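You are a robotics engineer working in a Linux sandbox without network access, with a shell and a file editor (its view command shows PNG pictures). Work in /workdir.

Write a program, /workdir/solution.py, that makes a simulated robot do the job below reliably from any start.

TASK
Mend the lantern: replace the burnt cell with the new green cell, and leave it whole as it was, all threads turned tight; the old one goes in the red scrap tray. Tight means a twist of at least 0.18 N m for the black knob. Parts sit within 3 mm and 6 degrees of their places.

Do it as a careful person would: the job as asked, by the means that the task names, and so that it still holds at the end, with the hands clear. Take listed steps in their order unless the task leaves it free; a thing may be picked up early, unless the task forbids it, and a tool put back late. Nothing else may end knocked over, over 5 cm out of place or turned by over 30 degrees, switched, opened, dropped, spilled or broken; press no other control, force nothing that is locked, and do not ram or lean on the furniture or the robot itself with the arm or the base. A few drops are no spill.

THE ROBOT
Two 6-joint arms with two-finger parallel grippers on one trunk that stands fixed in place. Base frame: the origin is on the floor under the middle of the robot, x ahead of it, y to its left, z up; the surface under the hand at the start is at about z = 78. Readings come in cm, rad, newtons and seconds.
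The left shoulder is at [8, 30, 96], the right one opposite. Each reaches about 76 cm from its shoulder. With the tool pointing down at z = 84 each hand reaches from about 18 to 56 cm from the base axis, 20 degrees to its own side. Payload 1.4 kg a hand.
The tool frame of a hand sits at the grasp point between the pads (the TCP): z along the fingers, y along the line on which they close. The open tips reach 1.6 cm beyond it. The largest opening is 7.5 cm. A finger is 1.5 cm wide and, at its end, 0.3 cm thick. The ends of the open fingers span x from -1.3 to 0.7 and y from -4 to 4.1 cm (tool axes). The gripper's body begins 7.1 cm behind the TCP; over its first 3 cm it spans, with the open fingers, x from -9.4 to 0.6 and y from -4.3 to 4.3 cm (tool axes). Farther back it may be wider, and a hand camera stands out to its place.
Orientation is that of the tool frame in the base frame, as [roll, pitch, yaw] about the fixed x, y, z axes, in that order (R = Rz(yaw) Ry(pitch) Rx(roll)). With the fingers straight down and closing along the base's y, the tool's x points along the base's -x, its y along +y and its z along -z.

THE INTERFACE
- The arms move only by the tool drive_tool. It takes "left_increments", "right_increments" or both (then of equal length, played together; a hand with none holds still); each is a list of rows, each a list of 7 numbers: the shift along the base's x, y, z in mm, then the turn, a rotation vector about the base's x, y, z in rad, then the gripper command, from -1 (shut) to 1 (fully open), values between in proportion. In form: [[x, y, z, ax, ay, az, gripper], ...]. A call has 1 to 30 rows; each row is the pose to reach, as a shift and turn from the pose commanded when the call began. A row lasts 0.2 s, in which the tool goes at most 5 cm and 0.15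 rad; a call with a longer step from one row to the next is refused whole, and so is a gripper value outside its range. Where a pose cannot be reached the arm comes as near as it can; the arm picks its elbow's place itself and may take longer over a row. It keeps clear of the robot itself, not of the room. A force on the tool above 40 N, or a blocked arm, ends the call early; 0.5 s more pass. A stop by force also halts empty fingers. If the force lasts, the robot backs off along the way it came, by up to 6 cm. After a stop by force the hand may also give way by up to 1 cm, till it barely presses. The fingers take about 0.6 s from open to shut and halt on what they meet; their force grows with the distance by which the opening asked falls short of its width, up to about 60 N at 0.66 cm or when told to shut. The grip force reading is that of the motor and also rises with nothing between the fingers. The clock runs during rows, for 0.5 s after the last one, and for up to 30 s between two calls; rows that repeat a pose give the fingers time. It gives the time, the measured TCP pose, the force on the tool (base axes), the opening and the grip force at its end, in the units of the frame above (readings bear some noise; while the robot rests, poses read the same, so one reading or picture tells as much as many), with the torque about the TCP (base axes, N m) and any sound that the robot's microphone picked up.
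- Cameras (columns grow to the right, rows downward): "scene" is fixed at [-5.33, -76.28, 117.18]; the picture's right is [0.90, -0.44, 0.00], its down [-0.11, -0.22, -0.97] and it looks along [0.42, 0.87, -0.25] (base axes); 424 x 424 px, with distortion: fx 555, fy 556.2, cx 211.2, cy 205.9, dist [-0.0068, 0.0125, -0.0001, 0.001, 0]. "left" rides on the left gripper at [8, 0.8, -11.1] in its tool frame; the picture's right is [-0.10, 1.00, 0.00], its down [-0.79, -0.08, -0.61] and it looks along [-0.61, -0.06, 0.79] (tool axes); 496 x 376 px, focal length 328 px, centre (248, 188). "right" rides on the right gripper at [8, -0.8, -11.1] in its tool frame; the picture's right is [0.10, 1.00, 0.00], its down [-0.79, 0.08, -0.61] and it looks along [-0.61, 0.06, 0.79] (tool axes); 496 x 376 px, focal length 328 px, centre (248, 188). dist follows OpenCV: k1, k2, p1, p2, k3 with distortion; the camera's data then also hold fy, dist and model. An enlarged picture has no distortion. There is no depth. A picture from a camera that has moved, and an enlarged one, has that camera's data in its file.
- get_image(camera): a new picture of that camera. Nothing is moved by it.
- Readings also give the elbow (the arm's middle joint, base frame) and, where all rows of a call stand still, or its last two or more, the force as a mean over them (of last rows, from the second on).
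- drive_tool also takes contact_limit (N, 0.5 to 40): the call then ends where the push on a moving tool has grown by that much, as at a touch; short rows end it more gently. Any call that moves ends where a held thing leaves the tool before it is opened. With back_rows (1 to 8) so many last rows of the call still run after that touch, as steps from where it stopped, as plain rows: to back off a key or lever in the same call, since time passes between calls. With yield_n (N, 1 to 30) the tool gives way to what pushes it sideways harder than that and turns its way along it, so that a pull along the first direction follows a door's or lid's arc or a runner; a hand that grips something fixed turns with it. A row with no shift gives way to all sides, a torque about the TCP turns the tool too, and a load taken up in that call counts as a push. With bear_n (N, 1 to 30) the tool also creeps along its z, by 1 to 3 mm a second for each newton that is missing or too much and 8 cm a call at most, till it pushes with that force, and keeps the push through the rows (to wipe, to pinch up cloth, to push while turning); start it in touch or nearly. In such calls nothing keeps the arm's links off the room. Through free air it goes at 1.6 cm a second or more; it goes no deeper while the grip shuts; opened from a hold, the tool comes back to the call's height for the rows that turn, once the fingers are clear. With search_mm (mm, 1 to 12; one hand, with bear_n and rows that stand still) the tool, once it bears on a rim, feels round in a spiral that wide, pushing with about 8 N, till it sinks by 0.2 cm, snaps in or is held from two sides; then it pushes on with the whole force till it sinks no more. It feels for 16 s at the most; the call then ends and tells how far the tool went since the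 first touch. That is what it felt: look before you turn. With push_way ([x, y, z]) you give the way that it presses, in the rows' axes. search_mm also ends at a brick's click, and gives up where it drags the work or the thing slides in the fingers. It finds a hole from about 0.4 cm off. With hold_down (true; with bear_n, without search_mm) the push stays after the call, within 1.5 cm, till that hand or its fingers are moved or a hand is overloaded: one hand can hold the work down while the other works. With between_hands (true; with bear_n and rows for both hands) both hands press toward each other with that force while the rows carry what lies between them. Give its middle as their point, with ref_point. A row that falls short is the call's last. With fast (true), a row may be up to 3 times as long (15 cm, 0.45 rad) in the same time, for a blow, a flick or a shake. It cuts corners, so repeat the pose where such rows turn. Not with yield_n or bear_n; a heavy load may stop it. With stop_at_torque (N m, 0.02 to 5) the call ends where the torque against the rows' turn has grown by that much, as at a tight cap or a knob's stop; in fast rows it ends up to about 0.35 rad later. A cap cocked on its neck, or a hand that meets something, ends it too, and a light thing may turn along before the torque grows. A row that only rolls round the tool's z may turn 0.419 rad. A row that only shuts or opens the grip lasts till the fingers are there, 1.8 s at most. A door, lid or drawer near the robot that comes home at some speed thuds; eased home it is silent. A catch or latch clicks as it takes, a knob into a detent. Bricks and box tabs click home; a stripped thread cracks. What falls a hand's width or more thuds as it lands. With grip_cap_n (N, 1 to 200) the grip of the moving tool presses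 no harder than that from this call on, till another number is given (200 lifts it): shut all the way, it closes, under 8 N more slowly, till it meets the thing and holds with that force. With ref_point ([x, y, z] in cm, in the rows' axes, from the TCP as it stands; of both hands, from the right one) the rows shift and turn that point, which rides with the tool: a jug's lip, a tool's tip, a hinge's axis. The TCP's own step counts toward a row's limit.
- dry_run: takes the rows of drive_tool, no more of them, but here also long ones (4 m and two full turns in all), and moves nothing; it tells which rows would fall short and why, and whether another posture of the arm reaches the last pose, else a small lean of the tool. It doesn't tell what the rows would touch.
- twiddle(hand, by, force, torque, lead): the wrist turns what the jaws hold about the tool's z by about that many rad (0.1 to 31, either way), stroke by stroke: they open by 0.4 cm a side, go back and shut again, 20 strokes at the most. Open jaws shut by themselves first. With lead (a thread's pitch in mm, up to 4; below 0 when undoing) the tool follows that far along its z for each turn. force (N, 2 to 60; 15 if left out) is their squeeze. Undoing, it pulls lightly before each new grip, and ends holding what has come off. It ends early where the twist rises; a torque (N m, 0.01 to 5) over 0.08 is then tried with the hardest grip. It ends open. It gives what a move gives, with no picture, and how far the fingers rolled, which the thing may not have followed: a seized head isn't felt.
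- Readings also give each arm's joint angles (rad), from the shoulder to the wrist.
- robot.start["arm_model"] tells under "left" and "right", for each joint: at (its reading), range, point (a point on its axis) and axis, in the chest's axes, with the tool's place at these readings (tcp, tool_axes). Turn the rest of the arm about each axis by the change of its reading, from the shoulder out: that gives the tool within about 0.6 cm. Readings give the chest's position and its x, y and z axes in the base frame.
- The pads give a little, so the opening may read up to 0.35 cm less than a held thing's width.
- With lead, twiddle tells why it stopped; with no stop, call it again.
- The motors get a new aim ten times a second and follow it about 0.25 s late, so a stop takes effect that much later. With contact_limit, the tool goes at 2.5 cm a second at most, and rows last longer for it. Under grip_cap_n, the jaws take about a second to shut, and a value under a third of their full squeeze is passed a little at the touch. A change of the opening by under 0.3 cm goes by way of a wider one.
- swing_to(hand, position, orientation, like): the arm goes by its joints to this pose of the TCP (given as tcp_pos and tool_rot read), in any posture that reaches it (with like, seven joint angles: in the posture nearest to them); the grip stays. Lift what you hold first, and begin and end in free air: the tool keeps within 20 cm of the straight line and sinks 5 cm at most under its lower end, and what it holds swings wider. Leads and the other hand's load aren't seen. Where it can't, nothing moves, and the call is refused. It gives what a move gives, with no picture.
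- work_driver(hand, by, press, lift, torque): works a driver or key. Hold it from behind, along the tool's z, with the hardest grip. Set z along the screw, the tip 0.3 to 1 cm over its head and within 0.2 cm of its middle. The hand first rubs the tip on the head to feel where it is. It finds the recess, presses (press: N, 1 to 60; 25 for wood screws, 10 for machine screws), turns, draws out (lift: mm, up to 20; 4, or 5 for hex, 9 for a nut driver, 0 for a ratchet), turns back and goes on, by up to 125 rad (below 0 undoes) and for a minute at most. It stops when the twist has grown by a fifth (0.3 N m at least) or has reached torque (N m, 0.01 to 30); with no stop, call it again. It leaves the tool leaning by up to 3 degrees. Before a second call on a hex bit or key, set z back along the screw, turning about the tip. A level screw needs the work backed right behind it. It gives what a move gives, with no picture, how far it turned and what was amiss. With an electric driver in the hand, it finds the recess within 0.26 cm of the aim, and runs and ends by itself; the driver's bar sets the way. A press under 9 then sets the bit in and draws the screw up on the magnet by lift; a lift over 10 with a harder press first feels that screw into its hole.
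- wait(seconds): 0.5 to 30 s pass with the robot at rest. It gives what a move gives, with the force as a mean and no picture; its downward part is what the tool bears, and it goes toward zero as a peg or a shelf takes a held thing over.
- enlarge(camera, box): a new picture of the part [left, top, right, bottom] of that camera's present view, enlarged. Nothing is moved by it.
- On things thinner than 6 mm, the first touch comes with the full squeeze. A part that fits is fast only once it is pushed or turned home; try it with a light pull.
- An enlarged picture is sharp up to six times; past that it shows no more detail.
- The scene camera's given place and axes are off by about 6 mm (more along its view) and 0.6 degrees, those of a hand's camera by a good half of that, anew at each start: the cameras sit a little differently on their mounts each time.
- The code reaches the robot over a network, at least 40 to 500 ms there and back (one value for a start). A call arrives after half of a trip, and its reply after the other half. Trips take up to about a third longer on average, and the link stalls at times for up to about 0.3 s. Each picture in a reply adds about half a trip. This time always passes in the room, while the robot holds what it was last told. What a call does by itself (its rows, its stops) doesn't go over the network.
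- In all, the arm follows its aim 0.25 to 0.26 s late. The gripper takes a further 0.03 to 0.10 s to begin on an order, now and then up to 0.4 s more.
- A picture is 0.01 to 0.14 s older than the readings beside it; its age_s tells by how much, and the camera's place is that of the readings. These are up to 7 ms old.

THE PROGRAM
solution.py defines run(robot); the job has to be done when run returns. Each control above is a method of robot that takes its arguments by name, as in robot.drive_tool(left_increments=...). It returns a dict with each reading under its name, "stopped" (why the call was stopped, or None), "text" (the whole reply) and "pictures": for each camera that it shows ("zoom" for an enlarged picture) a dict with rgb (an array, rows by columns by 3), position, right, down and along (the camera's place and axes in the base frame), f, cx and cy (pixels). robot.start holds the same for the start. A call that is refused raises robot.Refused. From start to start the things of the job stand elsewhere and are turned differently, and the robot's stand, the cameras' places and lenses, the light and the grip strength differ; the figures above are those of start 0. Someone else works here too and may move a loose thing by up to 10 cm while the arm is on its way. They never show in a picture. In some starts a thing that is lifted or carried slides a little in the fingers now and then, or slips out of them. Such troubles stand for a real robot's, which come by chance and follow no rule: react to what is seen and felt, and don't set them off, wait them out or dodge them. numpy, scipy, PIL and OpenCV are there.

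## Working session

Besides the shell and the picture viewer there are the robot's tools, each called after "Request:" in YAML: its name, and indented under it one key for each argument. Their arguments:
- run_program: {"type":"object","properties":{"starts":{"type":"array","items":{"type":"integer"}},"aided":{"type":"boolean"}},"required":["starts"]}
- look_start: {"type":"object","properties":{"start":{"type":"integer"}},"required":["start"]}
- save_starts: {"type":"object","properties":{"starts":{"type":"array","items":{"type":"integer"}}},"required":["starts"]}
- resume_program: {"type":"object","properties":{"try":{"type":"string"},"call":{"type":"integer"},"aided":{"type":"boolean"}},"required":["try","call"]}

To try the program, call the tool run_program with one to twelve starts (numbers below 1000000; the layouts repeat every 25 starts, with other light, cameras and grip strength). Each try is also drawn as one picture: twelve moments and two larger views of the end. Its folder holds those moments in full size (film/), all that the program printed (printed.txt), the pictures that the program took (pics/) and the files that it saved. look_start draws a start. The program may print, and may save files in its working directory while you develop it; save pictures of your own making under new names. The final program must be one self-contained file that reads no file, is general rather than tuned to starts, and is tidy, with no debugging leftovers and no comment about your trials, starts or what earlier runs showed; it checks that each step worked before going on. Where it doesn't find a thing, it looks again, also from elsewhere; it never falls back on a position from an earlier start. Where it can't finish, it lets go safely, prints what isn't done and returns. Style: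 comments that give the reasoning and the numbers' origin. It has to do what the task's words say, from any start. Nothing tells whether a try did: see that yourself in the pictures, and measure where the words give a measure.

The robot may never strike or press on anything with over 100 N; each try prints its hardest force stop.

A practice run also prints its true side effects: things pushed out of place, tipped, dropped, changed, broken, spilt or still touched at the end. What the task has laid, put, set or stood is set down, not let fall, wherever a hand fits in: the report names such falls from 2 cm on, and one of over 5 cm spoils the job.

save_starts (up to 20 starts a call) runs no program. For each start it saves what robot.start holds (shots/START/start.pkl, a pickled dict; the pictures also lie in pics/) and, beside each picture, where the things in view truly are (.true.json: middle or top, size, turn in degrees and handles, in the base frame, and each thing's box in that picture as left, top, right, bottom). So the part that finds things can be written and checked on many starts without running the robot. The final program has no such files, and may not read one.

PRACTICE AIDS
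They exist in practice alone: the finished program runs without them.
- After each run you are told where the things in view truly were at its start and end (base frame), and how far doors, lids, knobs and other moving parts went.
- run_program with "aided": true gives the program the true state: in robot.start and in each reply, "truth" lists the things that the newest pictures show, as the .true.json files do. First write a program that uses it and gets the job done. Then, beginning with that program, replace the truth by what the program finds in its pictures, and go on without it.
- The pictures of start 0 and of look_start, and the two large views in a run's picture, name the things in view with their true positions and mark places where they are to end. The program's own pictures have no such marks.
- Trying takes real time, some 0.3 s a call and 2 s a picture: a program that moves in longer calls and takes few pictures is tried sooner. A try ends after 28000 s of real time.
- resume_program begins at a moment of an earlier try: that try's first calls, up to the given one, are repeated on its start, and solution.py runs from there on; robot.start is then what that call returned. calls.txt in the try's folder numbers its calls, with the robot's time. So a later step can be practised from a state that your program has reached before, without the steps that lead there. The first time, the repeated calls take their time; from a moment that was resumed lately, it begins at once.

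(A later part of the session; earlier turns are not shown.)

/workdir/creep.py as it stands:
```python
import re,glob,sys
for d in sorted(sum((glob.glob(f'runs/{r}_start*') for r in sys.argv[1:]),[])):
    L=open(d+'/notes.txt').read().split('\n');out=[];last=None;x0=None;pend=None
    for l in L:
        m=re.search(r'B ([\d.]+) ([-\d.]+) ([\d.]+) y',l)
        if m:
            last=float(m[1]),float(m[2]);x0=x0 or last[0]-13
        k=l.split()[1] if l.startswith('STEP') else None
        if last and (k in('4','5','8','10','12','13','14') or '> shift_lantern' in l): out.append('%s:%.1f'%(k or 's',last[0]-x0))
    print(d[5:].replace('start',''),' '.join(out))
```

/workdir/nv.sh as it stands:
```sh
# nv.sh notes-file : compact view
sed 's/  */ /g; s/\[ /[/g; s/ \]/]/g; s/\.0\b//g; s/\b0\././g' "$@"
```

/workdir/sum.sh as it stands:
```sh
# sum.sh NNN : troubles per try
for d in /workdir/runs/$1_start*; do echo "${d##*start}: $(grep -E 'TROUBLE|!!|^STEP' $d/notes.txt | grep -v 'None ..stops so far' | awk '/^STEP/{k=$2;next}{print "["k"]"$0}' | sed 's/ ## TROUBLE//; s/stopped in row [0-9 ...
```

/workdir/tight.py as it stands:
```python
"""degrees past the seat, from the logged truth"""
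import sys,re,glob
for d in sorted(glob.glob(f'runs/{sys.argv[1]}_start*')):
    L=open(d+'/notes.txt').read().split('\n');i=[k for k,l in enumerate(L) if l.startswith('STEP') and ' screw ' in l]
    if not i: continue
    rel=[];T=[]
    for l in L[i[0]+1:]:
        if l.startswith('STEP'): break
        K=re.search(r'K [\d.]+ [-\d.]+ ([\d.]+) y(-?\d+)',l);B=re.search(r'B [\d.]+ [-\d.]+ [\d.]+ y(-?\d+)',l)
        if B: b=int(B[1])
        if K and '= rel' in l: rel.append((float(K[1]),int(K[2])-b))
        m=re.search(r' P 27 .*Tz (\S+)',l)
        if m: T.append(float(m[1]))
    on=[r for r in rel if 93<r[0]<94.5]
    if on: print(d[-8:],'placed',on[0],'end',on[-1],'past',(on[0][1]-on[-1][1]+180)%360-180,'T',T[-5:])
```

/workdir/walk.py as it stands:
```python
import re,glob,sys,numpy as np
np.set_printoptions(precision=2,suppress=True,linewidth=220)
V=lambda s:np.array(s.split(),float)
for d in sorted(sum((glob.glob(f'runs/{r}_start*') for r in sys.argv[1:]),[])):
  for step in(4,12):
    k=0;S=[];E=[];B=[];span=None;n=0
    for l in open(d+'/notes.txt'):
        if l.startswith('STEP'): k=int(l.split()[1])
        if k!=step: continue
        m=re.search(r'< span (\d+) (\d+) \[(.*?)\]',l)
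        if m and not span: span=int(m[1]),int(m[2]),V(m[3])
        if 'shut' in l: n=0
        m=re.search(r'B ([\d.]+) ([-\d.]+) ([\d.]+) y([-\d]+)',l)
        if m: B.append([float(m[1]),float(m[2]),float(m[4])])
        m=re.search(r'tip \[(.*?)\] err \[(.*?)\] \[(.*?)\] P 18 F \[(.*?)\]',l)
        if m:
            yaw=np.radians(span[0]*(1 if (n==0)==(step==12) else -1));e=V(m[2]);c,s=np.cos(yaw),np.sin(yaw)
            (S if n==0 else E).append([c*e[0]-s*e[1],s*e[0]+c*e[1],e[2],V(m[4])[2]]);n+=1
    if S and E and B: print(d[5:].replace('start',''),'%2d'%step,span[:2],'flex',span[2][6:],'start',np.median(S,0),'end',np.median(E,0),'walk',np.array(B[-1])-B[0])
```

Request:
run_program:
  starts: [150,152,154,155,159,161,164,165,168,169,170,174]
  aided: true

```text
start 150: the program ran to its end; ended at 891 s after 524 calls; force stops 0; side effects: none; picture: runs/024_start150/film.png
truly, at the start (base frame, cm): green cell middle [31.6, -0.4, 82.0], turned 160.0 degrees; light tower middle [43.5, 15.0, 86.9], turned -90.0 degrees; lantern globe middle [43.5, 15.0, 88.5], turned -90.0 degrees; lantern hat middle [43.5, 15.0, 91.4], turned -90.0 degrees; black knob middle [43.5, 15.0, 93.4], turned -90.0 degrees; red scrap tray top [42.5, -13.5, 79.2], turned -90.0 degrees; lantern body middle [43.5, 15.0, 86.2], turned -90.0 degrees; grey rework board middle [42.5, 15.0, 79.5], turned -90.0 degrees; battery lead middle [42.5, -45.6, 79.0], turned to -0.0 degrees (shut 0.0, open 110.0); red scrap tray middle [42.5, -13.5, 80.5], turned -90.0 degrees; battery lead middle [43.4, -45.8, 79.1], turned to 0.0 degrees (shut 0.0, open 110.0); battery lead middle [41.9, -46.1, 78.9], turned to 0.0 degrees (shut 0.0, open 110.0); battery lead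 middle [43.8, -46.6, 79.3], turned to 0.0 degrees (shut 0.0, open 110.0); driver board middle [41.2, -48.2, 78.6], turned to -0.0 degrees (shut 0.0, open 170.0); battery middle [33.8, -48.0, 79.3], turned -4.0 degrees; driver board middle [35.9, -50.0, 78.6], turned to -0.0 degrees (shut 0.0, open 170.0)
truly, at the end (base frame, cm): light tower middle [43.8, 15.0, 86.9], turned -89.0 degrees; lantern globe middle [43.7, 15.0, 88.5], turned -89.0 degrees; lantern hat middle [43.8, 15.0, 91.4], turned -89.0 degrees; black knob middle [43.8, 15.0, 93.4], turned -176.0 degrees; burnt cell middle [43.7, -14.1, 82.4], turned 131.0 degrees; red scrap tray top [42.4, -13.5, 79.2], turned -90.0 degrees; battery middle [33.8, -48.0, 79.3], turned -4.0 degrees; driver board middle [35.9, -50.0, 78.6], turned to -0.0 degrees (shut 0.0, open 170.0); lantern body middle [43.8, 15.0, 86.2], turned -88.0 degrees; driver board middle [41.2, -48.2, 78.6], turned to -0.0 degrees (shut 0.0, open 170.0); grey rework board middle [42.4, 15.0, 79.5], turned -90.0 degrees; battery middle [43.7, -50.4, 79.3], turned 174.0 degrees; driver board middle [33.2, -59.8, 78.6], turned to -0.0 degrees (shut 0.0, open 170.0); battery middle [35.9, -61.6, 79.3], turned -173.0 degrees; driver board middle [47.7, -50.2, 78.6], turned to 0.0 degrees (shut 0.0, open 170.0); battery middle [50.1, -48.0, 79.3], turned 3.0 degrees
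truly, parts that move: battery lead turns from 0 (shut) to 110 (open) degrees: -0 at the start, -0 to -0 on the way, -0 at the end; battery lead turns from 0 (shut) to 110 (open) degrees: 0 at the start, 0 to 0 on the way, 0 at the end; battery lead turns from 0 (shut) to 110 (open) degrees: 0 at the start, 0 to 0 on the way, 0 at the end; battery lead turns from 0 (shut) to 110 (open) degrees: 0 at the start, 0 to 0 on the way, 0 at the end; driver board turns from 0 (shut) to 170 (open) degrees: -0 at the start, -0 to -0 on the way, -0 at the end; driver board turns from 0 (shut) to 170 (open) degrees: -0 at the start, -0 to -0 on the way, -0 at the end; driver board turns from 0 (shut) to 170 (open) degrees: 0 at the start, 0 to 0 on the way, 0 at the end; driver board turns from 0 (shut) to 170 (open) degrees: -0 at the start, -0 to -0 on the way, -0 at the end
The lantern is mended.

start 152: the program ran to its end; ended at 1011 s after 564 calls; force stops 0; side effects: none; picture: runs/024_start152/film.png
truly, at the start (base frame, cm): green cell middle [45.7, 10.3, 82.0], turned 165.0 degrees; light tower middle [48.5, 20.0, 86.9], turned -90.0 degrees; lantern globe middle [48.5, 20.0, 88.5], turned -90.0 degrees; lantern hat middle [48.5, 20.0, 91.4], turned -90.0 degrees; black knob middle [48.5, 20.0, 93.4], turned -90.0 degrees; lantern body middle [48.5, 20.0, 86.2], turned -90.0 degrees; battery middle [38.8, -43.0, 79.3], turned -4.0 degrees; battery lead middle [47.5, -40.6, 79.0], turned to -0.0 degrees (shut 0.0, open 110.0); battery lead middle [46.9, -41.1, 78.9], turned to 0.0 degrees (shut 0.0, open 110.0); battery lead middle [48.4, -40.8, 79.1], turned to 0.0 degrees (shut 0.0, open 110.0); grey rework board middle [47.5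, 20.0, 79.5], turned -90.0 degrees; battery lead middle [48.8, -41.6, 79.3], turned to 0.0 degrees (shut 0.0, open 110.0); driver board middle [46.2, -43.2, 78.6], turned to -0.0 degrees (shut 0.0, open 170.0); driver board middle [40.9, -45.0, 78.6], turned to -0.0 degrees (shut 0.0, open 170.0); battery middle [48.7, -45.4, 79.3], turned 174.0 degrees; battery middle [55.1, -43.0, 79.3], turned 3.0 degrees
truly, at the end (base frame, cm): light tower middle [48.5, 19.9, 86.9], turned -90.0 degrees; lantern globe middle [48.5, 19.9, 88.5], turned -90.0 degrees; lantern hat middle [48.5, 19.9, 91.4], turned -91.0 degrees; black knob middle [48.5, 19.9, 93.4], turned -110.0 degrees; burnt cell middle [47.4, -8.5, 82.4], turned 134.0 degrees; red scrap tray top [47.5, -8.5, 79.2], turned -90.0 degrees; battery middle [38.8, -43.0, 79.3], turned -4.0 degrees; driver board middle [40.9, -45.0, 78.6], turned to -0.0 degrees (shut 0.0, open 170.0); lantern body middle [48.5, 19.9, 86.2], turned -89.0 degrees; driver board middle [38.2, -54.8, 78.6], turned to -0.0 degrees (shut 0.0, open 170.0); driver board middle [46.2, -43.2, 78.6], turned to -0.0 degrees (shut 0.0, open 170.0); grey rework board middle [47.5, 20.0, 79.5], turned -90.0 degrees; battery middle [40.9, -56.6, 79.3], turned -173.0 degrees; battery middle [48.7, -45.4, 79.3], turned 174.0 degrees; battery middle [46.3, -54.2, 79.3], turned 9.0 degrees; driver board middle [52.7, -45.2, 78.6], turned to 0.0 degrees (shut 0.0, open 170.0)
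truly, parts that move: battery lead turns from 0 (shut) to 110 (open) degrees: -0 at the start, -0 to -0 on the way, -0 at the end; battery lead turns from 0 (shut) to 110 (open) degrees: 0 at the start, 0 to 0 on the way, 0 at the end; battery lead turns from 0 (shut) to 110 (open) degrees: 0 at the start, 0 to 0 on the way, 0 at the end; battery lead turns from 0 (shut) to 110 (open) degrees: 0 at the start, 0 to 0 on the way, 0 at the end; driver board turns from 0 (shut) to 170 (open) degrees: -0 at the start, -0 to -0 on the way, -0 at the end; driver board turns from 0 (shut) to 170 (open) degrees: -0 at the start, -0 to -0 on the way, -0 at the end; driver board turns from 0 (shut) to 170 (open) degrees: -0 at the start, -0 to -0 on the way, -0 at the end; battery lead turns from 0 (shut) to 110 (open) degrees: 0 at the start, 0 to 0 on the way, 0 at the end
The lantern is mended.

start 154: the program ran to its end; ended at 1170 s after 537 calls; force stops 0; side effects: none; picture: runs/024_start154/film.png
truly, at the start (base frame, cm): green cell middle [38.6, 15.9, 82.0], turned 54.0 degrees; light tower middle [48.5, 15.0, 86.9], turned -90.0 degrees; lantern globe middle [48.5, 15.0, 88.5], turned -90.0 degrees; lantern hat middle [48.5, 15.0, 91.4], turned -90.0 degrees; black knob middle [48.5, 15.0, 93.4], turned -90.0 degrees; lantern body middle [48.5, 15.0, 86.2], turned -90.0 degrees; battery lead middle [47.5, -45.6, 79.0], turned to -0.0 degrees (shut 0.0, open 110.0); battery lead middle [46.9, -46.1, 78.9], turned to 0.0 degrees (shut 0.0, open 110.0); grey rework board middle [47.5, 15.0, 79.5], turned -90.0 degrees; battery middle [38.8, -48.0, 79.3], turned -4.0 degrees; battery lead middle [48.8, -46.6, 79.3], turned to 0.0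 degrees (shut 0.0, open 110.0); driver board middle [46.2, -48.2, 78.6], turned to -0.0 degrees (shut 0.0, open 170.0); battery middle [48.7, -50.4, 79.3], turned 174.0 degrees; battery middle [55.1, -48.0, 79.3], turned 3.0 degrees; driver board middle [52.7, -50.2, 78.6], turned to 0.0 degrees (shut 0.0, open 170.0); battery tray middle [51.5, -55.0, 79.1], turned -90.0 degrees
truly, at the end (base frame, cm): light tower middle [48.3, 15.0, 86.9], turned -90.0 degrees; lantern globe middle [48.3, 15.1, 88.5], turned -90.0 degrees; lantern hat middle [48.3, 15.0, 91.4], turned -88.0 degrees; black knob middle [48.3, 15.0, 93.4], turned -118.0 degrees; burnt cell middle [54.2, -4.9, 82.4], turned 144.0 degrees; red scrap tray top [53.6, -4.7, 79.2], turned 77.0 degrees; battery middle [38.8, -48.0, 79.3], turned -4.0 degrees; driver board middle [40.9, -50.0, 78.6], turned to -0.0 degrees (shut 0.0, open 170.0); lantern body middle [48.3, 15.0, 86.2], turned -89.0 degrees; driver board middle [46.2, -48.2, 78.6], turned to -0.0 degrees (shut 0.0, open 170.0); grey rework board middle [47.5, 15.0, 79.5], turned -90.0 degrees; driver board middle [38.2, -59.8, 78.6], turned to -0.0 degrees (shut 0.0, open 170.0); battery middle [48.7, -50.4, 79.3], turned 174.0 degrees; battery middle [40.9, -61.6, 79.3], turned -173.0 degrees; battery middle [46.3, -59.2, 79.3], turned 9.0 degrees; driver board middle [52.7, -50.2, 78.6], turned to 0.0 degrees (shut 0.0, open 170.0)
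truly, parts that move: battery lead turns from 0 (shut) to 110 (open) degrees: -0 at the start, -0 to -0 on the way, -0 at the end; battery lead turns from 0 (shut) to 110 (open) degrees: 0 at the start, 0 to 0 on the way, 0 at the end; battery lead turns from 0 (shut) to 110 (open) degrees: 0 at the start, 0 to 0 on the way, 0 at the end; driver board turns from 0 (shut) to 170 (open) degrees: -0 at the start, -0 to -0 on the way, -0 at the end; driver board turns from 0 (shut) to 170 (open) degrees: 0 at the start, 0 to 0 on the way, 0 at the end; driver board turns from 0 (shut) to 170 (open) degrees: -0 at the start, -0 to -0 on the way, -0 at the end; driver board turns from 0 (shut) to 170 (open) degrees: -0 at the start, -0 to -0 on the way, -0 at the end; green press button slides from 0 (shut) to 5 (open) mm: -0 at the start, -0 to -0 on the way, -0 at the end
The lantern is mended.

start 155: the program ran to its end; ended at 1025 s after 584 calls; force stops 0; side effects: none; picture: runs/024_start155/film.png
truly, at the start (base frame, cm): green cell middle [51.9, -13.7, 82.0], turned -141.0 degrees; light tower middle [48.5, 5.0, 86.9], turned -90.0 degrees; lantern globe middle [48.5, 5.0, 88.5], turned -90.0 degrees; lantern hat middle [48.5, 5.0, 91.4], turned -90.0 degrees; black knob middle [48.5, 5.0, 93.4], turned -90.0 degrees; red scrap tray top [47.5, -23.5, 79.2], turned -90.0 degrees; red scrap tray middle [47.5, -23.5, 80.5], turned -90.0 degrees; lantern body middle [48.5, 5.0, 86.2], turned -90.0 degrees; grey rework board middle [47.5, 5.0, 79.5], turned -90.0 degrees; battery middle [55.1, -58.0, 79.3], turned 3.0 degrees; battery middle [59.7, -58.0, 79.3], turned 6.0 degrees; battery tray middle [51.5, -65.0, 79.1], turned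 -90.0 degrees; lantern leaflet middle [72.5, 5.0, 91.3], turned -90.0 degrees
truly, at the end (base frame, cm): light tower middle [48.8, 4.7, 86.9], turned -88.0 degrees; lantern globe middle [48.8, 4.7, 88.5], turned -89.0 degrees; lantern hat middle [48.8, 4.7, 91.4], turned -89.0 degrees; black knob middle [48.8, 4.7, 93.4], turned -67.0 degrees; burnt cell middle [46.9, -23.5, 82.4], turned 127.0 degrees; red scrap tray top [47.5, -23.5, 79.2], turned -90.0 degrees; red scrap tray middle [47.5, -23.5, 80.5], turned -90.0 degrees; battery middle [38.8, -58.0, 79.3], turned -4.0 degrees; driver board middle [40.9, -60.0, 78.6], turned to -0.0 degrees (shut 0.0, open 170.0); lantern body middle [48.8, 4.7, 86.2], turned -89.0 degrees; grey rework board middle [47.5, 5.0, 79.5], turned -90.0 degrees; driver board middle [38.2, -69.8, 78.6], turned to -0.0 degrees (shut 0.0, open 170.0); driver board middle [52.7, -60.2, 78.6], turned to 0.0 degrees (shut 0.0, open 170.0); battery middle [55.1, -58.0, 79.3], turned 3.0 degrees; battery middle [40.9, -71.6, 79.3], turned -173.0 degrees; battery middle [46.3, -69.2, 79.3], turned 9.0 degrees
truly, parts that move: driver board turns from 0 (shut) to 170 (open) degrees: 0 at the start, 0 to 0 on the way, 0 at the end; driver board turns from 0 (shut) to 170 (open) degrees: -0 at the start, -0 to -0 on the way, -0 at the end; driver board turns from 0 (shut) to 170 (open) degrees: -0 at the start, -0 to -0 on the way, -0 at the end; driver board turns from 0 (shut) to 170 (open) degrees: 0 at the start, 0 to 0 on the way, 0 at the end; green press button slides from 0 (shut) to 5 (open) mm: -0 at the start, -0 to -0 on the way, -0 at the end; driver board turns from 0 (shut) to 170 (open) degrees: -0 at the start, -0 to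 -0 on the way, -0 at the end
The lantern is mended.

start 159: the program ran to its end; ended at 1082 s after 574 calls; force stops 0; side effects: none; picture: runs/024_start159/film.png
truly, at the start (base frame, cm): green cell middle [56.7, 2.7, 82.0], turned -61.0 degrees; light tower middle [48.5, 15.0, 86.9], turned -90.0 degrees; lantern globe middle [48.5, 15.0, 88.5], turned -90.0 degrees; lantern hat middle [48.5, 15.0, 91.4], turned -90.0 degrees; black knob middle [48.5, 15.0, 93.4], turned -90.0 degrees; red scrap tray top [47.5, -13.5, 79.2], turned -90.0 degrees; lantern body middle [48.5, 15.0, 86.2], turned -90.0 degrees; battery lead middle [47.5, -45.6, 79.0], turned to -0.0 degrees (shut 0.0, open 110.0); grey rework board middle [47.5, 15.0, 79.5], turned -90.0 degrees; battery lead middle [46.9, -46.1, 78.9], turned to 0.0 degrees (shut 0.0, open 110.0); battery middle [38.8, -48.0, 79.3], turned -4.0 degrees; red scrap tray middle [47.5, -13.5, 80.5], turned -90.0 degrees; battery lead middle [48.8, -46.6, 79.3], turned to 0.0 degrees (shut 0.0, open 110.0); driver board middle [46.2, -48.2, 78.6], turned to -0.0 degrees (shut 0.0, open 170.0); driver board middle [40.9, -50.0, 78.6], turned to -0.0 degrees (shut 0.0, open 170.0); battery middle [48.7, -50.4, 79.3], turned 174.0 degrees
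truly, at the end (base frame, cm): light tower middle [48.2, 15.1, 86.9], turned -89.0 degrees; lantern globe middle [48.2, 15.1, 88.5], turned -89.0 degrees; lantern hat middle [48.2, 15.1, 91.4], turned -89.0 degrees; black knob middle [48.2, 15.1, 93.4], turned -102.0 degrees; burnt cell middle [49.3, -14.6, 82.4], turned 133.0 degrees; red scrap tray top [47.5, -13.5, 79.2], turned -90.0 degrees; battery middle [38.8, -48.0, 79.3], turned -4.0 degrees; driver board middle [40.9, -50.0, 78.6], turned to -0.0 degrees (shut 0.0, open 170.0); lantern body middle [48.2, 15.1, 86.2], turned -90.0 degrees; driver board middle [46.2, -48.2, 78.6], turned to -0.0 degrees (shut 0.0, open 170.0); grey rework board middle [47.5, 15.0, 79.5], turned -90.0 degrees; driver board middle [38.2, -59.8, 78.6], turned to -0.0 degrees (shut 0.0, open 170.0); battery middle [48.7, -50.4, 79.3], turned 174.0 degrees; battery middle [40.9, -61.6, 79.3], turned -173.0 degrees; battery middle [46.3, -59.2, 79.3], turned 9.0 degrees; driver board middle [52.7, -50.2, 78.6], turned to 0.0 degrees (shut 0.0, open 170.0)
truly, parts that move: battery lead turns from 0 (shut) to 110 (open) degrees: -0 at the start, -0 to -0 on the way, -0 at the end; battery lead turns from 0 (shut) to 110 (open) degrees: 0 at the start, 0 to 0 on the way, 0 at the end; battery lead turns from 0 (shut) to 110 (open) degrees: 0 at the start, 0 to 0 on the way, 0 at the end; driver board turns from 0 (shut) to 170 (open) degrees: -0 at the start, -0 to -0 on the way, -0 at the end; driver board turns from 0 (shut) to 170 (open) degrees: -0 at the start, -0 to -0 on the way, -0 at the end; driver board turns from 0 (shut) to 170 (open) degrees: 0 at the start, 0 to 0 on the way, 0 at the end; driver board turns from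 0 (shut) to 170 (open) degrees: -0 at the start, -0 to -0 on the way, -0 at the end; green press button slides from 0 (shut) to 5 (open) mm: -0 at the start, -0 to -0 on the way, -0 at the end
The lantern is mended.

start 161: the program ran to its end; ended at 1049 s after 575 calls; force stops 0; side effects: none; picture: runs/024_start161/film.png
truly, at the start (base frame, cm): green cell middle [40.4, -4.4, 82.0], turned 41.0 degrees; light tower middle [48.5, 10.0, 86.9], turned -90.0 degrees; lantern globe middle [48.5, 10.0, 88.5], turned -90.0 degrees; lantern hat middle [48.5, 10.0, 91.4], turned -90.0 degrees; black knob middle [48.5, 10.0, 93.4], turned -90.0 degrees; red scrap tray top [52.1, -12.9, 79.2], turned 53.0 degrees; lantern body middle [48.5, 10.0, 86.2], turned -90.0 degrees; red scrap tray middle [52.1, -12.9, 80.5], turned 53.0 degrees; grey rework board middle [47.5, 10.0, 79.5], turned -90.0 degrees; battery middle [55.1, -53.0, 79.3], turned 3.0 degrees; battery tray middle [51.5, -60.0, 79.1], turned -90.0 degrees; lantern leaflet middle [72.5, 10.0, 91.3], turned -90.0 degrees
truly, at the end (base frame, cm): light tower middle [48.5, 9.7, 86.9], turned -89.0 degrees; lantern globe middle [48.4, 9.7, 88.5], turned -91.0 degrees; lantern hat middle [48.5, 9.7, 91.4], turned -90.0 degrees; black knob middle [48.5, 9.7, 93.4], turned -20.0 degrees; burnt cell middle [52.0, -12.7, 82.4], turned 137.0 degrees; red scrap tray top [52.1, -12.9, 79.2], turned 53.0 degrees; battery middle [38.8, -53.0, 79.3], turned -4.0 degrees; driver board middle [40.9, -55.0, 78.6], turned to -0.0 degrees (shut 0.0, open 170.0); lantern body middle [48.5, 9.7, 86.2], turned -89.0 degrees; driver board middle [46.2, -53.2, 78.6], turned to -0.0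 degrees (shut 0.0, open 170.0); grey rework board middle [47.5, 10.0, 79.5], turned -90.0 degrees; battery middle [48.7, -55.4, 79.3], turned 174.0 degrees; driver board middle [38.2, -64.8, 78.6], turned to -0.0 degrees (shut 0.0, open 170.0); driver board middle [52.7, -55.2, 78.6], turned to 0.0 degrees (shut 0.0, open 170.0); battery middle [40.9, -66.6, 79.3], turned -173.0 degrees; battery middle [55.1, -53.0, 79.3], turned 3.0 degrees
truly, parts that move: driver board turns from 0 (shut) to 170 (open) degrees: -0 at the start, -0 to -0 on the way, -0 at the end; driver board turns from 0 (shut) to 170 (open) degrees: -0 at the start, -0 to -0 on the way, -0 at the end; driver board turns from 0 (shut) to 170 (open) degrees: 0 at the start, 0 to 0 on the way, 0 at the end; driver board turns from 0 (shut) to 170 (open) degrees: 0 at the start, 0 to 0 on the way, -0 at the end; green press button slides from 0 (shut) to 5 (open) mm: -0 at the start, -0 to -0 on the way, -0 at the end; driver board turns from 0 (shut) to 170 (open) degrees: -0 at the start, -0 to -0 on the way, -0 at the end
The lantern is mended.

start 164: the program ran to its end; ended at 1113 s after 546 calls; force stops 0; side effects: none; picture: runs/024_start164/film.png
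truly, at the start (base frame, cm): green cell middle [42.8, 5.5, 82.0], turned -105.0 degrees; light tower middle [48.5, 20.0, 86.9], turned -90.0 degrees; lantern globe middle [48.5, 20.0, 88.5], turned -90.0 degrees; lantern hat middle [48.5, 20.0, 91.4], turned -90.0 degrees; black knob middle [48.5, 20.0, 93.4], turned -90.0 degrees; lantern body middle [48.5, 20.0, 86.2], turned -90.0 degrees; battery middle [38.8, -43.0, 79.3], turned -4.0 degrees; battery lead middle [47.5, -40.6, 79.0], turned to -0.0 degrees (shut 0.0, open 110.0); battery lead middle [46.9, -41.1, 78.9], turned to 0.0 degrees (shut 0.0, open 110.0); grey rework board middle [47.5, 20.0, 79.5], turned -90.0 degrees; battery lead middle [48.8, -41.6, 79.3], turned to 0.0 degrees (shut 0.0, open 110.0); driver board middle [46.2, -43.2, 78.6], turned to -0.0 degrees (shut 0.0, open 170.0); driver board middle [40.9, -45.0, 78.6], turned to -0.0 degrees (shut 0.0, open 170.0); battery middle [48.7, -45.4, 79.3], turned 174.0 degrees; driver board middle [52.7, -45.2, 78.6], turned to 0.0 degrees (shut 0.0, open 170.0); battery lead middle [54.5, -47.6, 79.1], turned to -0.0 degrees (shut 0.0, open 110.0)
truly, at the end (base frame, cm): light tower middle [48.2, 19.9, 86.9], turned -89.0 degrees; lantern globe middle [48.1, 19.9, 88.5], turned -89.0 degrees; lantern hat middle [48.1, 19.9, 91.4], turned -89.0 degrees; black knob middle [48.1, 19.9, 93.4], turned -15.0 degrees; burnt cell middle [48.6, -10.1, 82.4], turned 136.0 degrees; red scrap tray top [47.5, -8.5, 79.2], turned -90.0 degrees; battery middle [38.8, -43.0, 79.3], turned -4.0 degrees; driver board middle [40.9, -45.0, 78.6], turned to -0.0 degrees (shut 0.0, open 170.0); lantern body middle [48.1, 19.9, 86.2], turned -90.0 degrees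; driver board middle [38.2, -54.8, 78.6], turned to -0.0 degrees (shut 0.0, open 170.0); driver board middle [46.2, -43.2, 78.6], turned to -0.0 degrees (shut 0.0, open 170.0); grey rework board middle [47.5, 20.0, 79.5], turned -90.0 degrees; battery middle [40.9, -56.6, 79.3], turned -173.0 degrees; battery middle [48.7, -45.4, 79.3], turned 174.0 degrees; battery middle [46.3, -54.2, 79.3], turned 9.0 degrees; driver board middle [52.7, -45.2, 78.6], turned to 0.0 degrees (shut 0.0, open 170.0)
truly, parts that move: battery lead turns from 0 (shut) to 110 (open) degrees: -0 at the start, -0 to -0 on the way, -0 at the end; battery lead turns from 0 (shut) to 110 (open) degrees: 0 at the start, 0 to 0 on the way, 0 at the end; battery lead turns from 0 (shut) to 110 (open) degrees: 0 at the start, 0 to 0 on the way, 0 at the end; driver board turns from 0 (shut) to 170 (open) degrees: -0 at the start, -0 to -0 on the way, -0 at the end; driver board turns from 0 (shut) to 170 (open) degrees: -0 at the start, -0 to -0 on the way, -0 at the end; driver board turns from 0 (shut) to 170 (open) degrees: 0 at the start, 0 to 0 on the way, 0 at the end; battery lead turns from 0 (shut) to 110 (open) degrees: -0 at the start, -0 to -0 on the way, -0 at the end; battery lead turns from 0 (shut) to 110 (open) degrees: 0 at the start, 0 to 0 on the way, 0 at the end
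The lantern is mended.

start 165: the program ran to its end; ended at 1003 s after 584 calls; force stops 0; side effects: none; picture: runs/024_start165/film.png
truly, at the start (base frame, cm): green cell middle [42.4, 17.3, 82.0], turned 92.0 degrees; light tower middle [48.5, 20.0, 86.9], turned -90.0 degrees; lantern globe middle [48.5, 20.0, 88.5], turned -90.0 degrees; lantern hat middle [48.5, 20.0, 91.4], turned -90.0 degrees; black knob middle [48.5, 20.0, 93.4], turned -90.0 degrees; red scrap tray top [47.5, -8.5, 79.2], turned -90.0 degrees; lantern body middle [48.5, 20.0, 86.2], turned -90.0 degrees; battery middle [38.8, -43.0, 79.3], turned -4.0 degrees; grey rework board middle [47.5, 20.0, 79.5], turned -90.0 degrees; battery lead middle [47.5, -40.6, 79.0], turned to -0.0 degrees (shut 0.0, open 110.0); battery lead middle [46.9, -41.1, 78.9], turned to 0.0 degrees (shut 0.0, open 110.0); battery lead middle [48.8, -41.6, 79.3], turned to 0.0 degrees (shut 0.0, open 110.0); driver board middle [46.2, -43.2, 78.6], turned to -0.0 degrees (shut 0.0, open 170.0); driver board middle [40.9, -45.0, 78.6], turned to -0.0 degrees (shut 0.0, open 170.0); battery middle [48.7, -45.4, 79.3], turned 174.0 degrees; driver board middle [52.7, -45.2, 78.6], turned to 0.0 degrees (shut 0.0, open 170.0)
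truly, at the end (base frame, cm): light tower middle [48.1, 20.0, 86.9], turned -90.0 degrees; lantern globe middle [48.2, 20.0, 88.5], turned -89.0 degrees; lantern hat middle [48.1, 20.0, 91.4], turned -89.0 degrees; black knob middle [48.1, 20.0, 93.4], turned -65.0 degrees; burnt cell middle [48.6, -9.0, 82.4], turned 135.0 degrees; red scrap tray top [47.5, -8.5, 79.2], turned -90.0 degrees; battery middle [38.8, -43.0, 79.3], turned -4.0 degrees; driver board middle [40.9, -45.0, 78.6], turned to -0.0 degrees (shut 0.0, open 170.0); lantern body middle [48.1, 20.0, 86.2], turned -89.0 degrees; driver board middle [46.2, -43.2, 78.6], turned to -0.0 degrees (shut 0.0, open 170.0); driver board middle [38.2, -54.8, 78.6], turned to -0.0 degrees (shut 0.0, open 170.0); grey rework board middle [47.5, 20.0, 79.5], turned -90.0 degrees; battery middle [48.7, -45.4, 79.3], turned 174.0 degrees; battery middle [40.9, -56.6, 79.3], turned -173.0 degrees; battery middle [46.3, -54.2, 79.3], turned 9.0 degrees; driver board middle [52.7, -45.2, 78.6], turned to 0.0 degrees (shut 0.0, open 170.0)
truly, parts that move: battery lead turns from 0 (shut) to 110 (open) degrees: -0 at the start, -0 to -0 on the way, -0 at the end; battery lead turns from 0 (shut) to 110 (open) degrees: 0 at the start, 0 to 0 on the way, 0 at the end; battery lead turns from 0 (shut) to 110 (open) degrees: 0 at the start, 0 to 0 on the way, 0 at the end; driver board turns from 0 (shut) to 170 (open) degrees: -0 at the start, -0 to -0 on the way, -0 at the end; driver board turns from 0 (shut) to 170 (open) degrees: -0 at the start, -0 to -0 on the way, -0 at the end; driver board turns from 0 (shut) to 170 (open) degrees: 0 at the start, 0 to 0 on the way, 0 at the end; driver board turns from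 0 (shut) to 170 (open) degrees: -0 at the start, -0 to -0 on the way, -0 at the end; battery lead turns from 0 (shut) to 110 (open) degrees: 0 at the start, 0 to 0 on the way, 0 at the end
The lantern is mended.

start 168: the program ran to its end; ended at 1080 s after 561 calls; force stops 0; side effects: none; picture: runs/024_start168/film.png
truly, at the start (base frame, cm): green cell middle [52.0, 29.6, 82.0], turned -96.0 degrees; light tower middle [48.5, 20.0, 86.9], turned -90.0 degrees; lantern globe middle [48.5, 20.0, 88.5], turned -90.0 degrees; lantern hat middle [48.5, 20.0, 91.4], turned -90.0 degrees; black knob middle [48.5, 20.0, 93.4], turned -90.0 degrees; red scrap tray top [38.3, 3.4, 79.2], turned 176.0 degrees; lantern body middle [48.5, 20.0, 86.2], turned -90.0 degrees; battery middle [38.8, -43.0, 79.3], turned -4.0 degrees; battery lead middle [46.9, -41.1, 78.9], turned to 0.0 degrees (shut 0.0, open 110.0); grey rework board middle [47.5, 20.0, 79.5], turned -90.0 degrees; driver board middle [46.2, -43.2, 78.6], turned to -0.0 degrees (shut 0.0, open 170.0); driver board middle [40.9, -45.0, 78.6], turned to -0.0 degrees (shut 0.0, open 170.0); battery middle [48.7, -45.4, 79.3], turned 174.0 degrees; driver board middle [52.7, -45.2, 78.6], turned to 0.0 degrees (shut 0.0, open 170.0); battery tray middle [51.5, -50.0, 79.1], turned -90.0 degrees; red scrap tray middle [38.3, 3.4, 80.5], turned 176.0 degrees
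truly, at the end (base frame, cm): light tower middle [48.4, 20.3, 86.9], turned -88.0 degrees; lantern globe middle [48.4, 20.3, 88.5], turned -91.0 degrees; lantern hat middle [48.3, 20.2, 91.4], turned -89.0 degrees; black knob middle [48.4, 20.2, 93.4], turned -88.0 degrees; burnt cell middle [38.2, 3.4, 82.4], turned 139.0 degrees; red scrap tray top [38.4, 3.4, 79.2], turned 176.0 degrees; battery middle [38.8, -43.0, 79.3], turned -4.0 degrees; driver board middle [40.9, -45.0, 78.6], turned to -0.0 degrees (shut 0.0, open 170.0); lantern body middle [48.4, 20.2, 86.2], turned -88.0 degrees; driver board middle [46.2, -43.2, 78.6], turned to -0.0 degrees (shut 0.0, open 170.0); driver board middle [38.2, -54.8, 78.6], turned to -0.0 degrees (shut 0.0, open 170.0); grey rework board middle [47.6, 20.0, 79.5], turned -90.0 degrees; battery middle [48.7, -45.4, 79.3], turned 174.0 degrees; battery middle [40.9, -56.6, 79.3], turned -173.0 degrees; battery middle [46.3, -54.2, 79.3], turned 9.0 degrees; driver board middle [52.7, -45.2, 78.6], turned to 0.0 degrees (shut 0.0, open 170.0)
truly, parts that move: battery lead turns from 0 (shut) to 110 (open) degrees: 0 at the start, 0 to 0 on the way, 0 at the end; driver board turns from 0 (shut) to 170 (open) degrees: -0 at the start, -0 to -0 on the way, -0 at the end; driver board turns from 0 (shut) to 170 (open) degrees: -0 at the start, -0 to -0 on the way, -0 at the end; driver board turns from 0 (shut) to 170 (open) degrees: 0 at the start, 0 to 0 on the way, 0 at the end; driver board turns from 0 (shut) to 170 (open) degrees: -0 at the start, -0 to -0 on the way, -0 at the end
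The lantern is mended.

start 169: the program ran to its end; ended at 977 s after 545 calls; force stops 0; side effects: none; picture: runs/024_start169/film.png
truly, at the start (base frame, cm): green cell middle [48.5, 22.1, 82.0], turned -157.0 degrees; light tower middle [48.5, 15.0, 86.9], turned -90.0 degrees; lantern globe middle [48.5, 15.0, 88.5], turned -90.0 degrees; lantern hat middle [48.5, 15.0, 91.4], turned -90.0 degrees; black knob middle [48.5, 15.0, 93.4], turned -90.0 degrees; red scrap tray top [50.2, -8.9, 79.2], turned -177.0 degrees; lantern body middle [48.5, 15.0, 86.2], turned -90.0 degrees; battery lead middle [47.5, -45.6, 79.0], turned to -0.0 degrees (shut 0.0, open 110.0); battery lead middle [46.9, -46.1, 78.9], turned to 0.0 degrees (shut 0.0, open 110.0); grey rework board middle [47.5, 15.0, 79.5], turned -90.0 degrees; battery middle [38.8, -48.0, 79.3], turned -4.0 degrees; battery lead middle [48.4, -45.8, 79.1], turned to 0.0 degrees (shut 0.0, open 110.0); battery lead middle [48.8, -46.6, 79.3], turned to 0.0 degrees (shut 0.0, open 110.0); driver board middle [46.2, -48.2, 78.6], turned to -0.0 degrees (shut 0.0, open 170.0); battery middle [48.7, -50.4, 79.3], turned 174.0 degrees; red scrap tray middle [50.2, -8.9, 80.5], turned -177.0 degrees
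truly, at the end (base frame, cm): light tower middle [48.3, 15.3, 86.9], turned -90.0 degrees; lantern globe middle [48.4, 15.3, 88.5], turned -91.0 degrees; lantern hat middle [48.4, 15.3, 91.4], turned -90.0 degrees; black knob middle [48.4, 15.3, 93.4], turned -143.0 degrees; burnt cell middle [49.9, -9.9, 82.4], turned 135.0 degrees; red scrap tray top [50.2, -8.9, 79.2], turned -177.0 degrees; battery middle [38.8, -48.0, 79.3], turned -4.0 degrees; driver board middle [40.9, -50.0, 78.6], turned to -0.0 degrees (shut 0.0, open 170.0); lantern body middle [48.4, 15.3, 86.2], turned -89.0 degrees; driver board middle [46.2, -48.2, 78.6], turned to -0.0 degrees (shut 0.0, open 170.0); grey rework board middle [47.5, 15.0, 79.5], turned -90.0 degrees; driver board middle [38.2, -59.8, 78.6], turned to -0.0 degrees (shut 0.0, open 170.0); battery middle [48.7, -50.4, 79.3], turned 174.0 degrees; battery middle [40.9, -61.6, 79.3], turned -173.0 degrees; battery middle [46.3, -59.2, 79.3], turned 9.0 degrees; driver board middle [52.7, -50.2, 78.6], turned to 0.0 degrees (shut 0.0, open 170.0)
truly, parts that move: battery lead turns from 0 (shut) to 110 (open) degrees: -0 at the start, -0 to -0 on the way, -0 at the end; battery lead turns from 0 (shut) to 110 (open) degrees: 0 at the start, 0 to 0 on the way, 0 at the end; battery lead turns from 0 (shut) to 110 (open) degrees: 0 at the start, 0 to 0 on the way, 0 at the end; battery lead turns from 0 (shut) to 110 (open) degrees: 0 at the start, 0 to 0 on the way, 0 at the end; driver board turns from 0 (shut) to 170 (open) degrees: -0 at the start, -0 to -0 on the way, -0 at the end; driver board turns from 0 (shut) to 170 (open) degrees: -0 at the start, -0 to -0 on the way, -0 at the end; driver board turns from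 0 (shut) to 170 (open) degrees: 0 at the start, 0 to 0 on the way, 0 at the end; driver board turns from 0 (shut) to 170 (open) degrees: -0 at the start, -0 to -0 on the way, -0 at the end
The lantern is mended.

start 170: the program ran to its end; ended at 1238 s after 694 calls; force stops 0; side effects: none; picture: runs/024_start170/film.png
truly, at the start (base frame, cm): green cell middle [55.5, -7.4, 82.0], turned 13.0 degrees; light tower middle [48.5, 10.0, 86.9], turned -90.0 degrees; lantern globe middle [48.5, 10.0, 88.5], turned -90.0 degrees; lantern hat middle [48.5, 10.0, 91.4], turned -90.0 degrees; black knob middle [48.5, 10.0, 93.4], turned -90.0 degrees; red scrap tray top [47.5, -18.5, 79.2], turned -90.0 degrees; red scrap tray middle [47.5, -18.5, 80.5], turned -90.0 degrees; lantern body middle [48.5, 10.0, 86.2], turned -90.0 degrees; grey rework board middle [47.5, 10.0, 79.5], turned -90.0 degrees; battery middle [55.1, -53.0, 79.3], turned 3.0 degrees; battery middle [59.7, -53.0, 79.3], turned 6.0 degrees; lantern leaflet middle [71.2, 17.7, 91.3], turned -91.0 degrees; battery tray middle [51.5, -60.0, 79.1], turned -90.0 degrees; driver board middle [62.6, -54.8, 78.6], turned to -0.0 degrees (shut 0.0, open 170.0)
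truly, at the end (base frame, cm): light tower middle [48.3, 10.0, 86.9], turned -88.0 degrees; lantern globe middle [48.3, 10.0, 88.5], turned -89.0 degrees; lantern hat middle [48.3, 10.0, 91.4], turned -89.0 degrees; black knob middle [48.3, 10.0, 93.4], turned -91.0 degrees; burnt cell middle [47.8, -19.4, 82.4], turned 134.0 degrees; red scrap tray top [47.5, -18.5, 79.2], turned -90.0 degrees; battery middle [38.8, -53.0, 79.3], turned -4.0 degrees; driver board middle [40.9, -55.0, 78.6], turned to -0.0 degrees (shut 0.0, open 170.0); driver board middle [46.2, -53.2, 78.6], turned to -0.0 degrees (shut 0.0, open 170.0); lantern body middle [48.3, 10.0, 86.2], turned -89.0 degrees; red scrap tray middle [47.5, -18.5, 80.5], turned -90.0 degrees; grey rework board middle [47.5, 10.0, 79.5], turned -90.0 degrees; battery middle [48.7, -55.4, 79.3], turned 174.0 degrees; driver board middle [38.2, -64.8, 78.6], turned to -0.0 degrees (shut 0.0, open 170.0); battery middle [40.9, -66.6, 79.3], turned -173.0 degrees; driver board middle [52.7, -55.2, 78.6], turned to 0.0 degrees (shut 0.0, open 170.0)
truly, parts that move: driver board turns from 0 (shut) to 170 (open) degrees: -0 at the start, -0 to -0 on the way, 0 at the end; driver board turns from 0 (shut) to 170 (open) degrees: -0 at the start, -0 to -0 on the way, -0 at the end; driver board turns from 0 (shut) to 170 (open) degrees: -0 at the start, -0 to -0 on the way, -0 at the end; driver board turns from 0 (shut) to 170 (open) degrees: 0 at the start, 0 to 0 on the way, 0 at the end; green press button slides from 0 (shut) to 5 (open) mm: -0 at the start, -0 to -0 on the way, -0 at the end; driver board turns from 0 (shut) to 170 (open) degrees: -0 at the start, -0 to -0 on the way, -0 at the end; battery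 lead turns from 0 (shut) to 110 (open) degrees: -0 at the start, -0 to -0 on the way, -0 at the end; battery lead turns from 0 (shut) to 110 (open) degrees: -0 at the start, -0 to -0 on the way, -0 at the end
The lantern is mended.

start 174: the program ran to its end; ended at 972 s after 557 calls; force stops 0; side effects: none; picture: runs/024_start174/film.png
truly, at the start (base frame, cm): green cell middle [55.1, -7.6, 82.0], turned -164.0 degrees; light tower middle [48.5, 10.0, 86.9], turned -90.0 degrees; lantern globe middle [48.5, 10.0, 88.5], turned -90.0 degrees; lantern hat middle [48.5, 10.0, 91.4], turned -90.0 degrees; black knob middle [48.5, 10.0, 93.4], turned -90.0 degrees; red scrap tray top [47.5, -18.5, 79.2], turned -90.0 degrees; red scrap tray middle [47.5, -18.5, 80.5], turned -90.0 degrees; lantern body middle [48.5, 10.0, 86.2], turned -90.0 degrees; grey rework board middle [47.5, 10.0, 79.5], turned -90.0 degrees; battery middle [48.7, -55.4, 79.3], turned 174.0 degrees; battery middle [55.1, -53.0, 79.3], turned 3.0 degrees; battery middle [59.7, -53.0, 79.3], turned 6.0 degrees; battery tray middle [51.5, -60.0, 79.1], turned -90.0 degrees; driver board middle [62.6, -54.8, 78.6], turned to -0.0 degrees (shut 0.0, open 170.0); thin nylon block middle [75.5, -32.8, 84.0], turned -78.0 degrees; lantern leaflet middle [72.0, 9.9, 91.3], turned -91.0 degrees
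truly, at the end (base frame, cm): light tower middle [48.0, 10.0, 86.9], turned -90.0 degrees; lantern globe middle [48.0, 10.0, 88.5], turned -90.0 degrees; lantern hat middle [48.0, 10.0, 91.4], turned -90.0 degrees; black knob middle [47.9, 10.0, 93.4], turned -21.0 degrees; burnt cell middle [48.4, -19.4, 82.4], turned 134.0 degrees; red scrap tray top [47.5, -18.5, 79.2], turned -90.0 degrees; battery middle [38.8, -53.0, 79.3], turned -4.0 degrees; driver board middle [40.9, -55.0, 78.6], turned to -0.0 degrees (shut 0.0, open 170.0); lantern body middle [47.9, 10.0, 86.2], turned -89.0 degrees; driver board middle [46.2, -53.2, 78.6], turned to -0.0 degrees (shut 0.0, open 170.0); red scrap tray middle [47.5, -18.5, 80.5], turned -90.0 degrees; grey rework board middle [47.5, 10.0, 79.5], turned -90.0 degrees; battery middle [48.7, -55.4, 79.3], turned 174.0 degrees; driver board middle [38.2, -64.8, 78.6], turned to -0.0 degrees (shut 0.0, open 170.0); battery middle [40.9, -66.6, 79.3], turned -173.0 degrees; driver board middle [52.7, -55.2, 78.6], turned to 0.0 degrees (shut 0.0, open 170.0)
truly, parts that move: driver board turns from 0 (shut) to 170 (open) degrees: -0 at the start, -0 to -0 on the way, 0 at the end; driver board turns from 0 (shut) to 170 (open) degrees: -0 at the start, -0 to -0 on the way, -0 at the end; driver board turns from 0 (shut) to 170 (open) degrees: -0 at the start, -0 to -0 on the way, -0 at the end; driver board turns from 0 (shut) to 170 (open) degrees: 0 at the start, 0 to 0 on the way, 0 at the end; green press button slides from 0 (shut) to 5 (open) mm: -0 at the start, -0 to -0 on the way, -0 at the end; driver board turns from 0 (shut) to 170 (open) degrees: -0 at the start, -0 to -0 on the way, -0 at the end
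The lantern is mended.
```

```bash
cd /workdir; rm -rf src_024; cp -r src src_024; sh sum.sh 024 | cut -c1-330; python3 creep.py 024 | cut -c1-120; python3 tight.py 024 | cut -c1-130; python3 walk.py 024 | sh nv.sh | grep ' 12 ' | cut -c1-130
```

```text
150:  L4 P2 S3
152:  L4 P2 S4
154:  L4 P2 S4
155:  L4 P2 S4
159: [11] the lantern isn't where it was; L4 P2 S4
161:  L5 P2 S4
164:  L4 P2 S4
165:  L4 P2 S4
168:  L4 P2 S4
169:  L4 P2 S4
170: 2 [8] the new cell isn't where it was;[12] the knob isn't where it was; L4 P2 S4
174:  L4 P2 S4
024_150 4:13.0 5:11.9 s:11.9 8:12.9 s:12.9 10:13.0 12:13.1 13:11.2 s:11.2 14:13.3
024_152 s:13.0 4:7.0 5:6.9 s:6.9 8:6.6 s:6.6 10:6.8 12:6.8 13:6.9 s:6.9 14:13.0
024_154 s:13.0 4:7.2 5:7.3 s:7.3 8:7.1 s:7.1 10:7.1 12:7.1 13:7.2 s:7.2 14:12.8
024_155 s:13.0 4:6.5 5:6.2 s:6.2 8:6.8 s:6.8 10:6.5 12:6.5 13:6.4 s:6.4 14:13.3
024_159 s:13.0 4:7.1 5:7.3 s:7.3 8:6.7 s:6.7 10:6.4 12:6.4 13:6.6 s:6.6 14:12.7
024_161 s:13.0 4:7.4 5:7.2 s:7.2 8:7.4 s:7.4 10:7.6 12:7.6 13:7.3 s:7.3 14:13.0
024_164 s:13.0 4:7.3 5:7.2 s:7.2 8:7.5 s:7.5 10:7.4 12:7.4 13:7.7 s:7.7 14:12.6
024_165 s:13.0 4:7.7 5:7.8 s:7.8 8:7.5 s:7.6 10:7.5 12:7.5 13:7.4 s:7.4 14:12.6
024_168 s:13.0 4:6.6 5:7.0 s:7.0 8:6.9 s:7.0 10:6.2 12:6.2 13:6.7 s:6.7 14:12.9
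024_169 s:13.0 4:5.9 5:5.6 s:5.6 8:5.6 s:5.6 10:5.7 12:5.7 13:5.5 s:5.5 14:12.9
024_170 s:13.0 4:7.1 5:7.1 s:7.1 8:6.7 s:6.7 10:6.9 12:6.9 13:7.0 s:7.0 14:12.8
024_174 s:13.0 4:6.7 5:6.6 s:6.6 8:6.8 s:6.8 10:6.9 12:6.9 13:6.9 s:6.9 14:12.4
start150 placed (94.0, -59) end (93.4, 271) past 30 T [0.37, 0.39, -0.09, 0.37, 0.46]
start152 placed (94.0, 4) end (93.4, -21) past 25 T [0.13, 0.27, 0.28, 0.38, 0.44]
start154 placed (94.0, -4) end (93.4, -28) past 24 T [0.19, 0.24, 0.34, 0.38, 0.47]
start155 placed (94.0, 51) end (93.4, 22) past 29 T [0.33, 0.39, 0.04, 0.37, 0.49]
start159 placed (94.0, 13) end (93.4, -12) past 25 T [0.23, 0.21, 0.31, 0.42, 0.51]
start161 placed (94.4, 96) end (93.4, 69) past 27 T [0.25, 0.26, 0.33, 0.41, 0.48]
start164 placed (94.0, 96) end (93.4, 75) past 21 T [0.18, 0.22, 0.32, 0.38, 0.45]
start165 placed (94.0, 48) end (93.4, 24) past 24 T [0.24, 0.04, 0.3, 0.4, 0.45]
start168 placed (94.0, 17) end (93.4, -1) past 18 T [0.2, 0.25, 0.03, 0.32, 0.43]
start169 placed (94.0, -25) end (93.4, -54) past 29 T [0.29, 0.3, 0.36, 0.41, 0.46]
start170 placed (94.0, 28) end (93.4, -2) past 30 T [0.23, 0.14, 0.37, 0.42, 0.51]
start174 placed (94.0, 92) end (93.4, 68) past 24 T [0.21, 0.28, 0.28, 0.35, 0.44]
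024_150 12 (100, 15) flex [-.01 .81] start [.23 -.06 -.51 18.5] end [.22 -.26 -.56 14.] walk [-1.9 1.2 -46.]
024_152 12 (80, 15) flex [.04 .54] start [.04 .02 .06 22.] end [.08 -.27 .07 16.] walk [.1 .5 -6.]
024_154 12 (80, 15) flex [. .57] start [.07 -.01 .08 22.] end [.1 -.18 .1 16.5] walk [.1 .7 -7.]
024_155 12 (95, 15) flex [.03 .88] start [.03 -.01 -.05 20.] end [.06 -.08 -.05 17.] walk [-.1 .3 -7.]
024_159 12 (75, 15) flex [.03 .81] start [.07 -. .08 21.] end [.15 -.23 .07 17.] walk [.2 .3 -8.]
024_161 12 (90, 15) flex [.03 .7] start [.09 -.03 -.05 20.] end [.18 -.08 -.11 15.] walk [-.3 .4 -10.]
024_164 12 (90, 15) flex [-. .53] start [.02 -.01 . 20.] end [.02 -.16 -.02 16.] walk [.3 .6 -10.]
024_165 12 (75, 15) flex [-.01 .36] start [-.02 -.01 .09 22.] end [.03 -.29 .04 17.] walk [-.1 1.2 -7.]
024_168 12 (75, 15) flex [.02 .29] start [.05 .01 .16 22.] end [.04 -.16 .2 17.] walk [.5 .7 -5.]
024_169 12 (85, 15) flex [-.03 .39] start [.05 -.02 .03 20.] end [.09 -.23 -.05 16.] walk [-.2 .1 -11.]
024_170 12 (75, 15) flex [-.04 .65] start [.05 -.02 .13 22.] end [.12 -.31 .14 18.] walk [.1 .5 -6.]
024_174 12 (90, 15) flex [.02 .66] start [.01 -.01 .02 20.] end [.02 -.22 -.05 16.] walk [. .6 -9.]
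```

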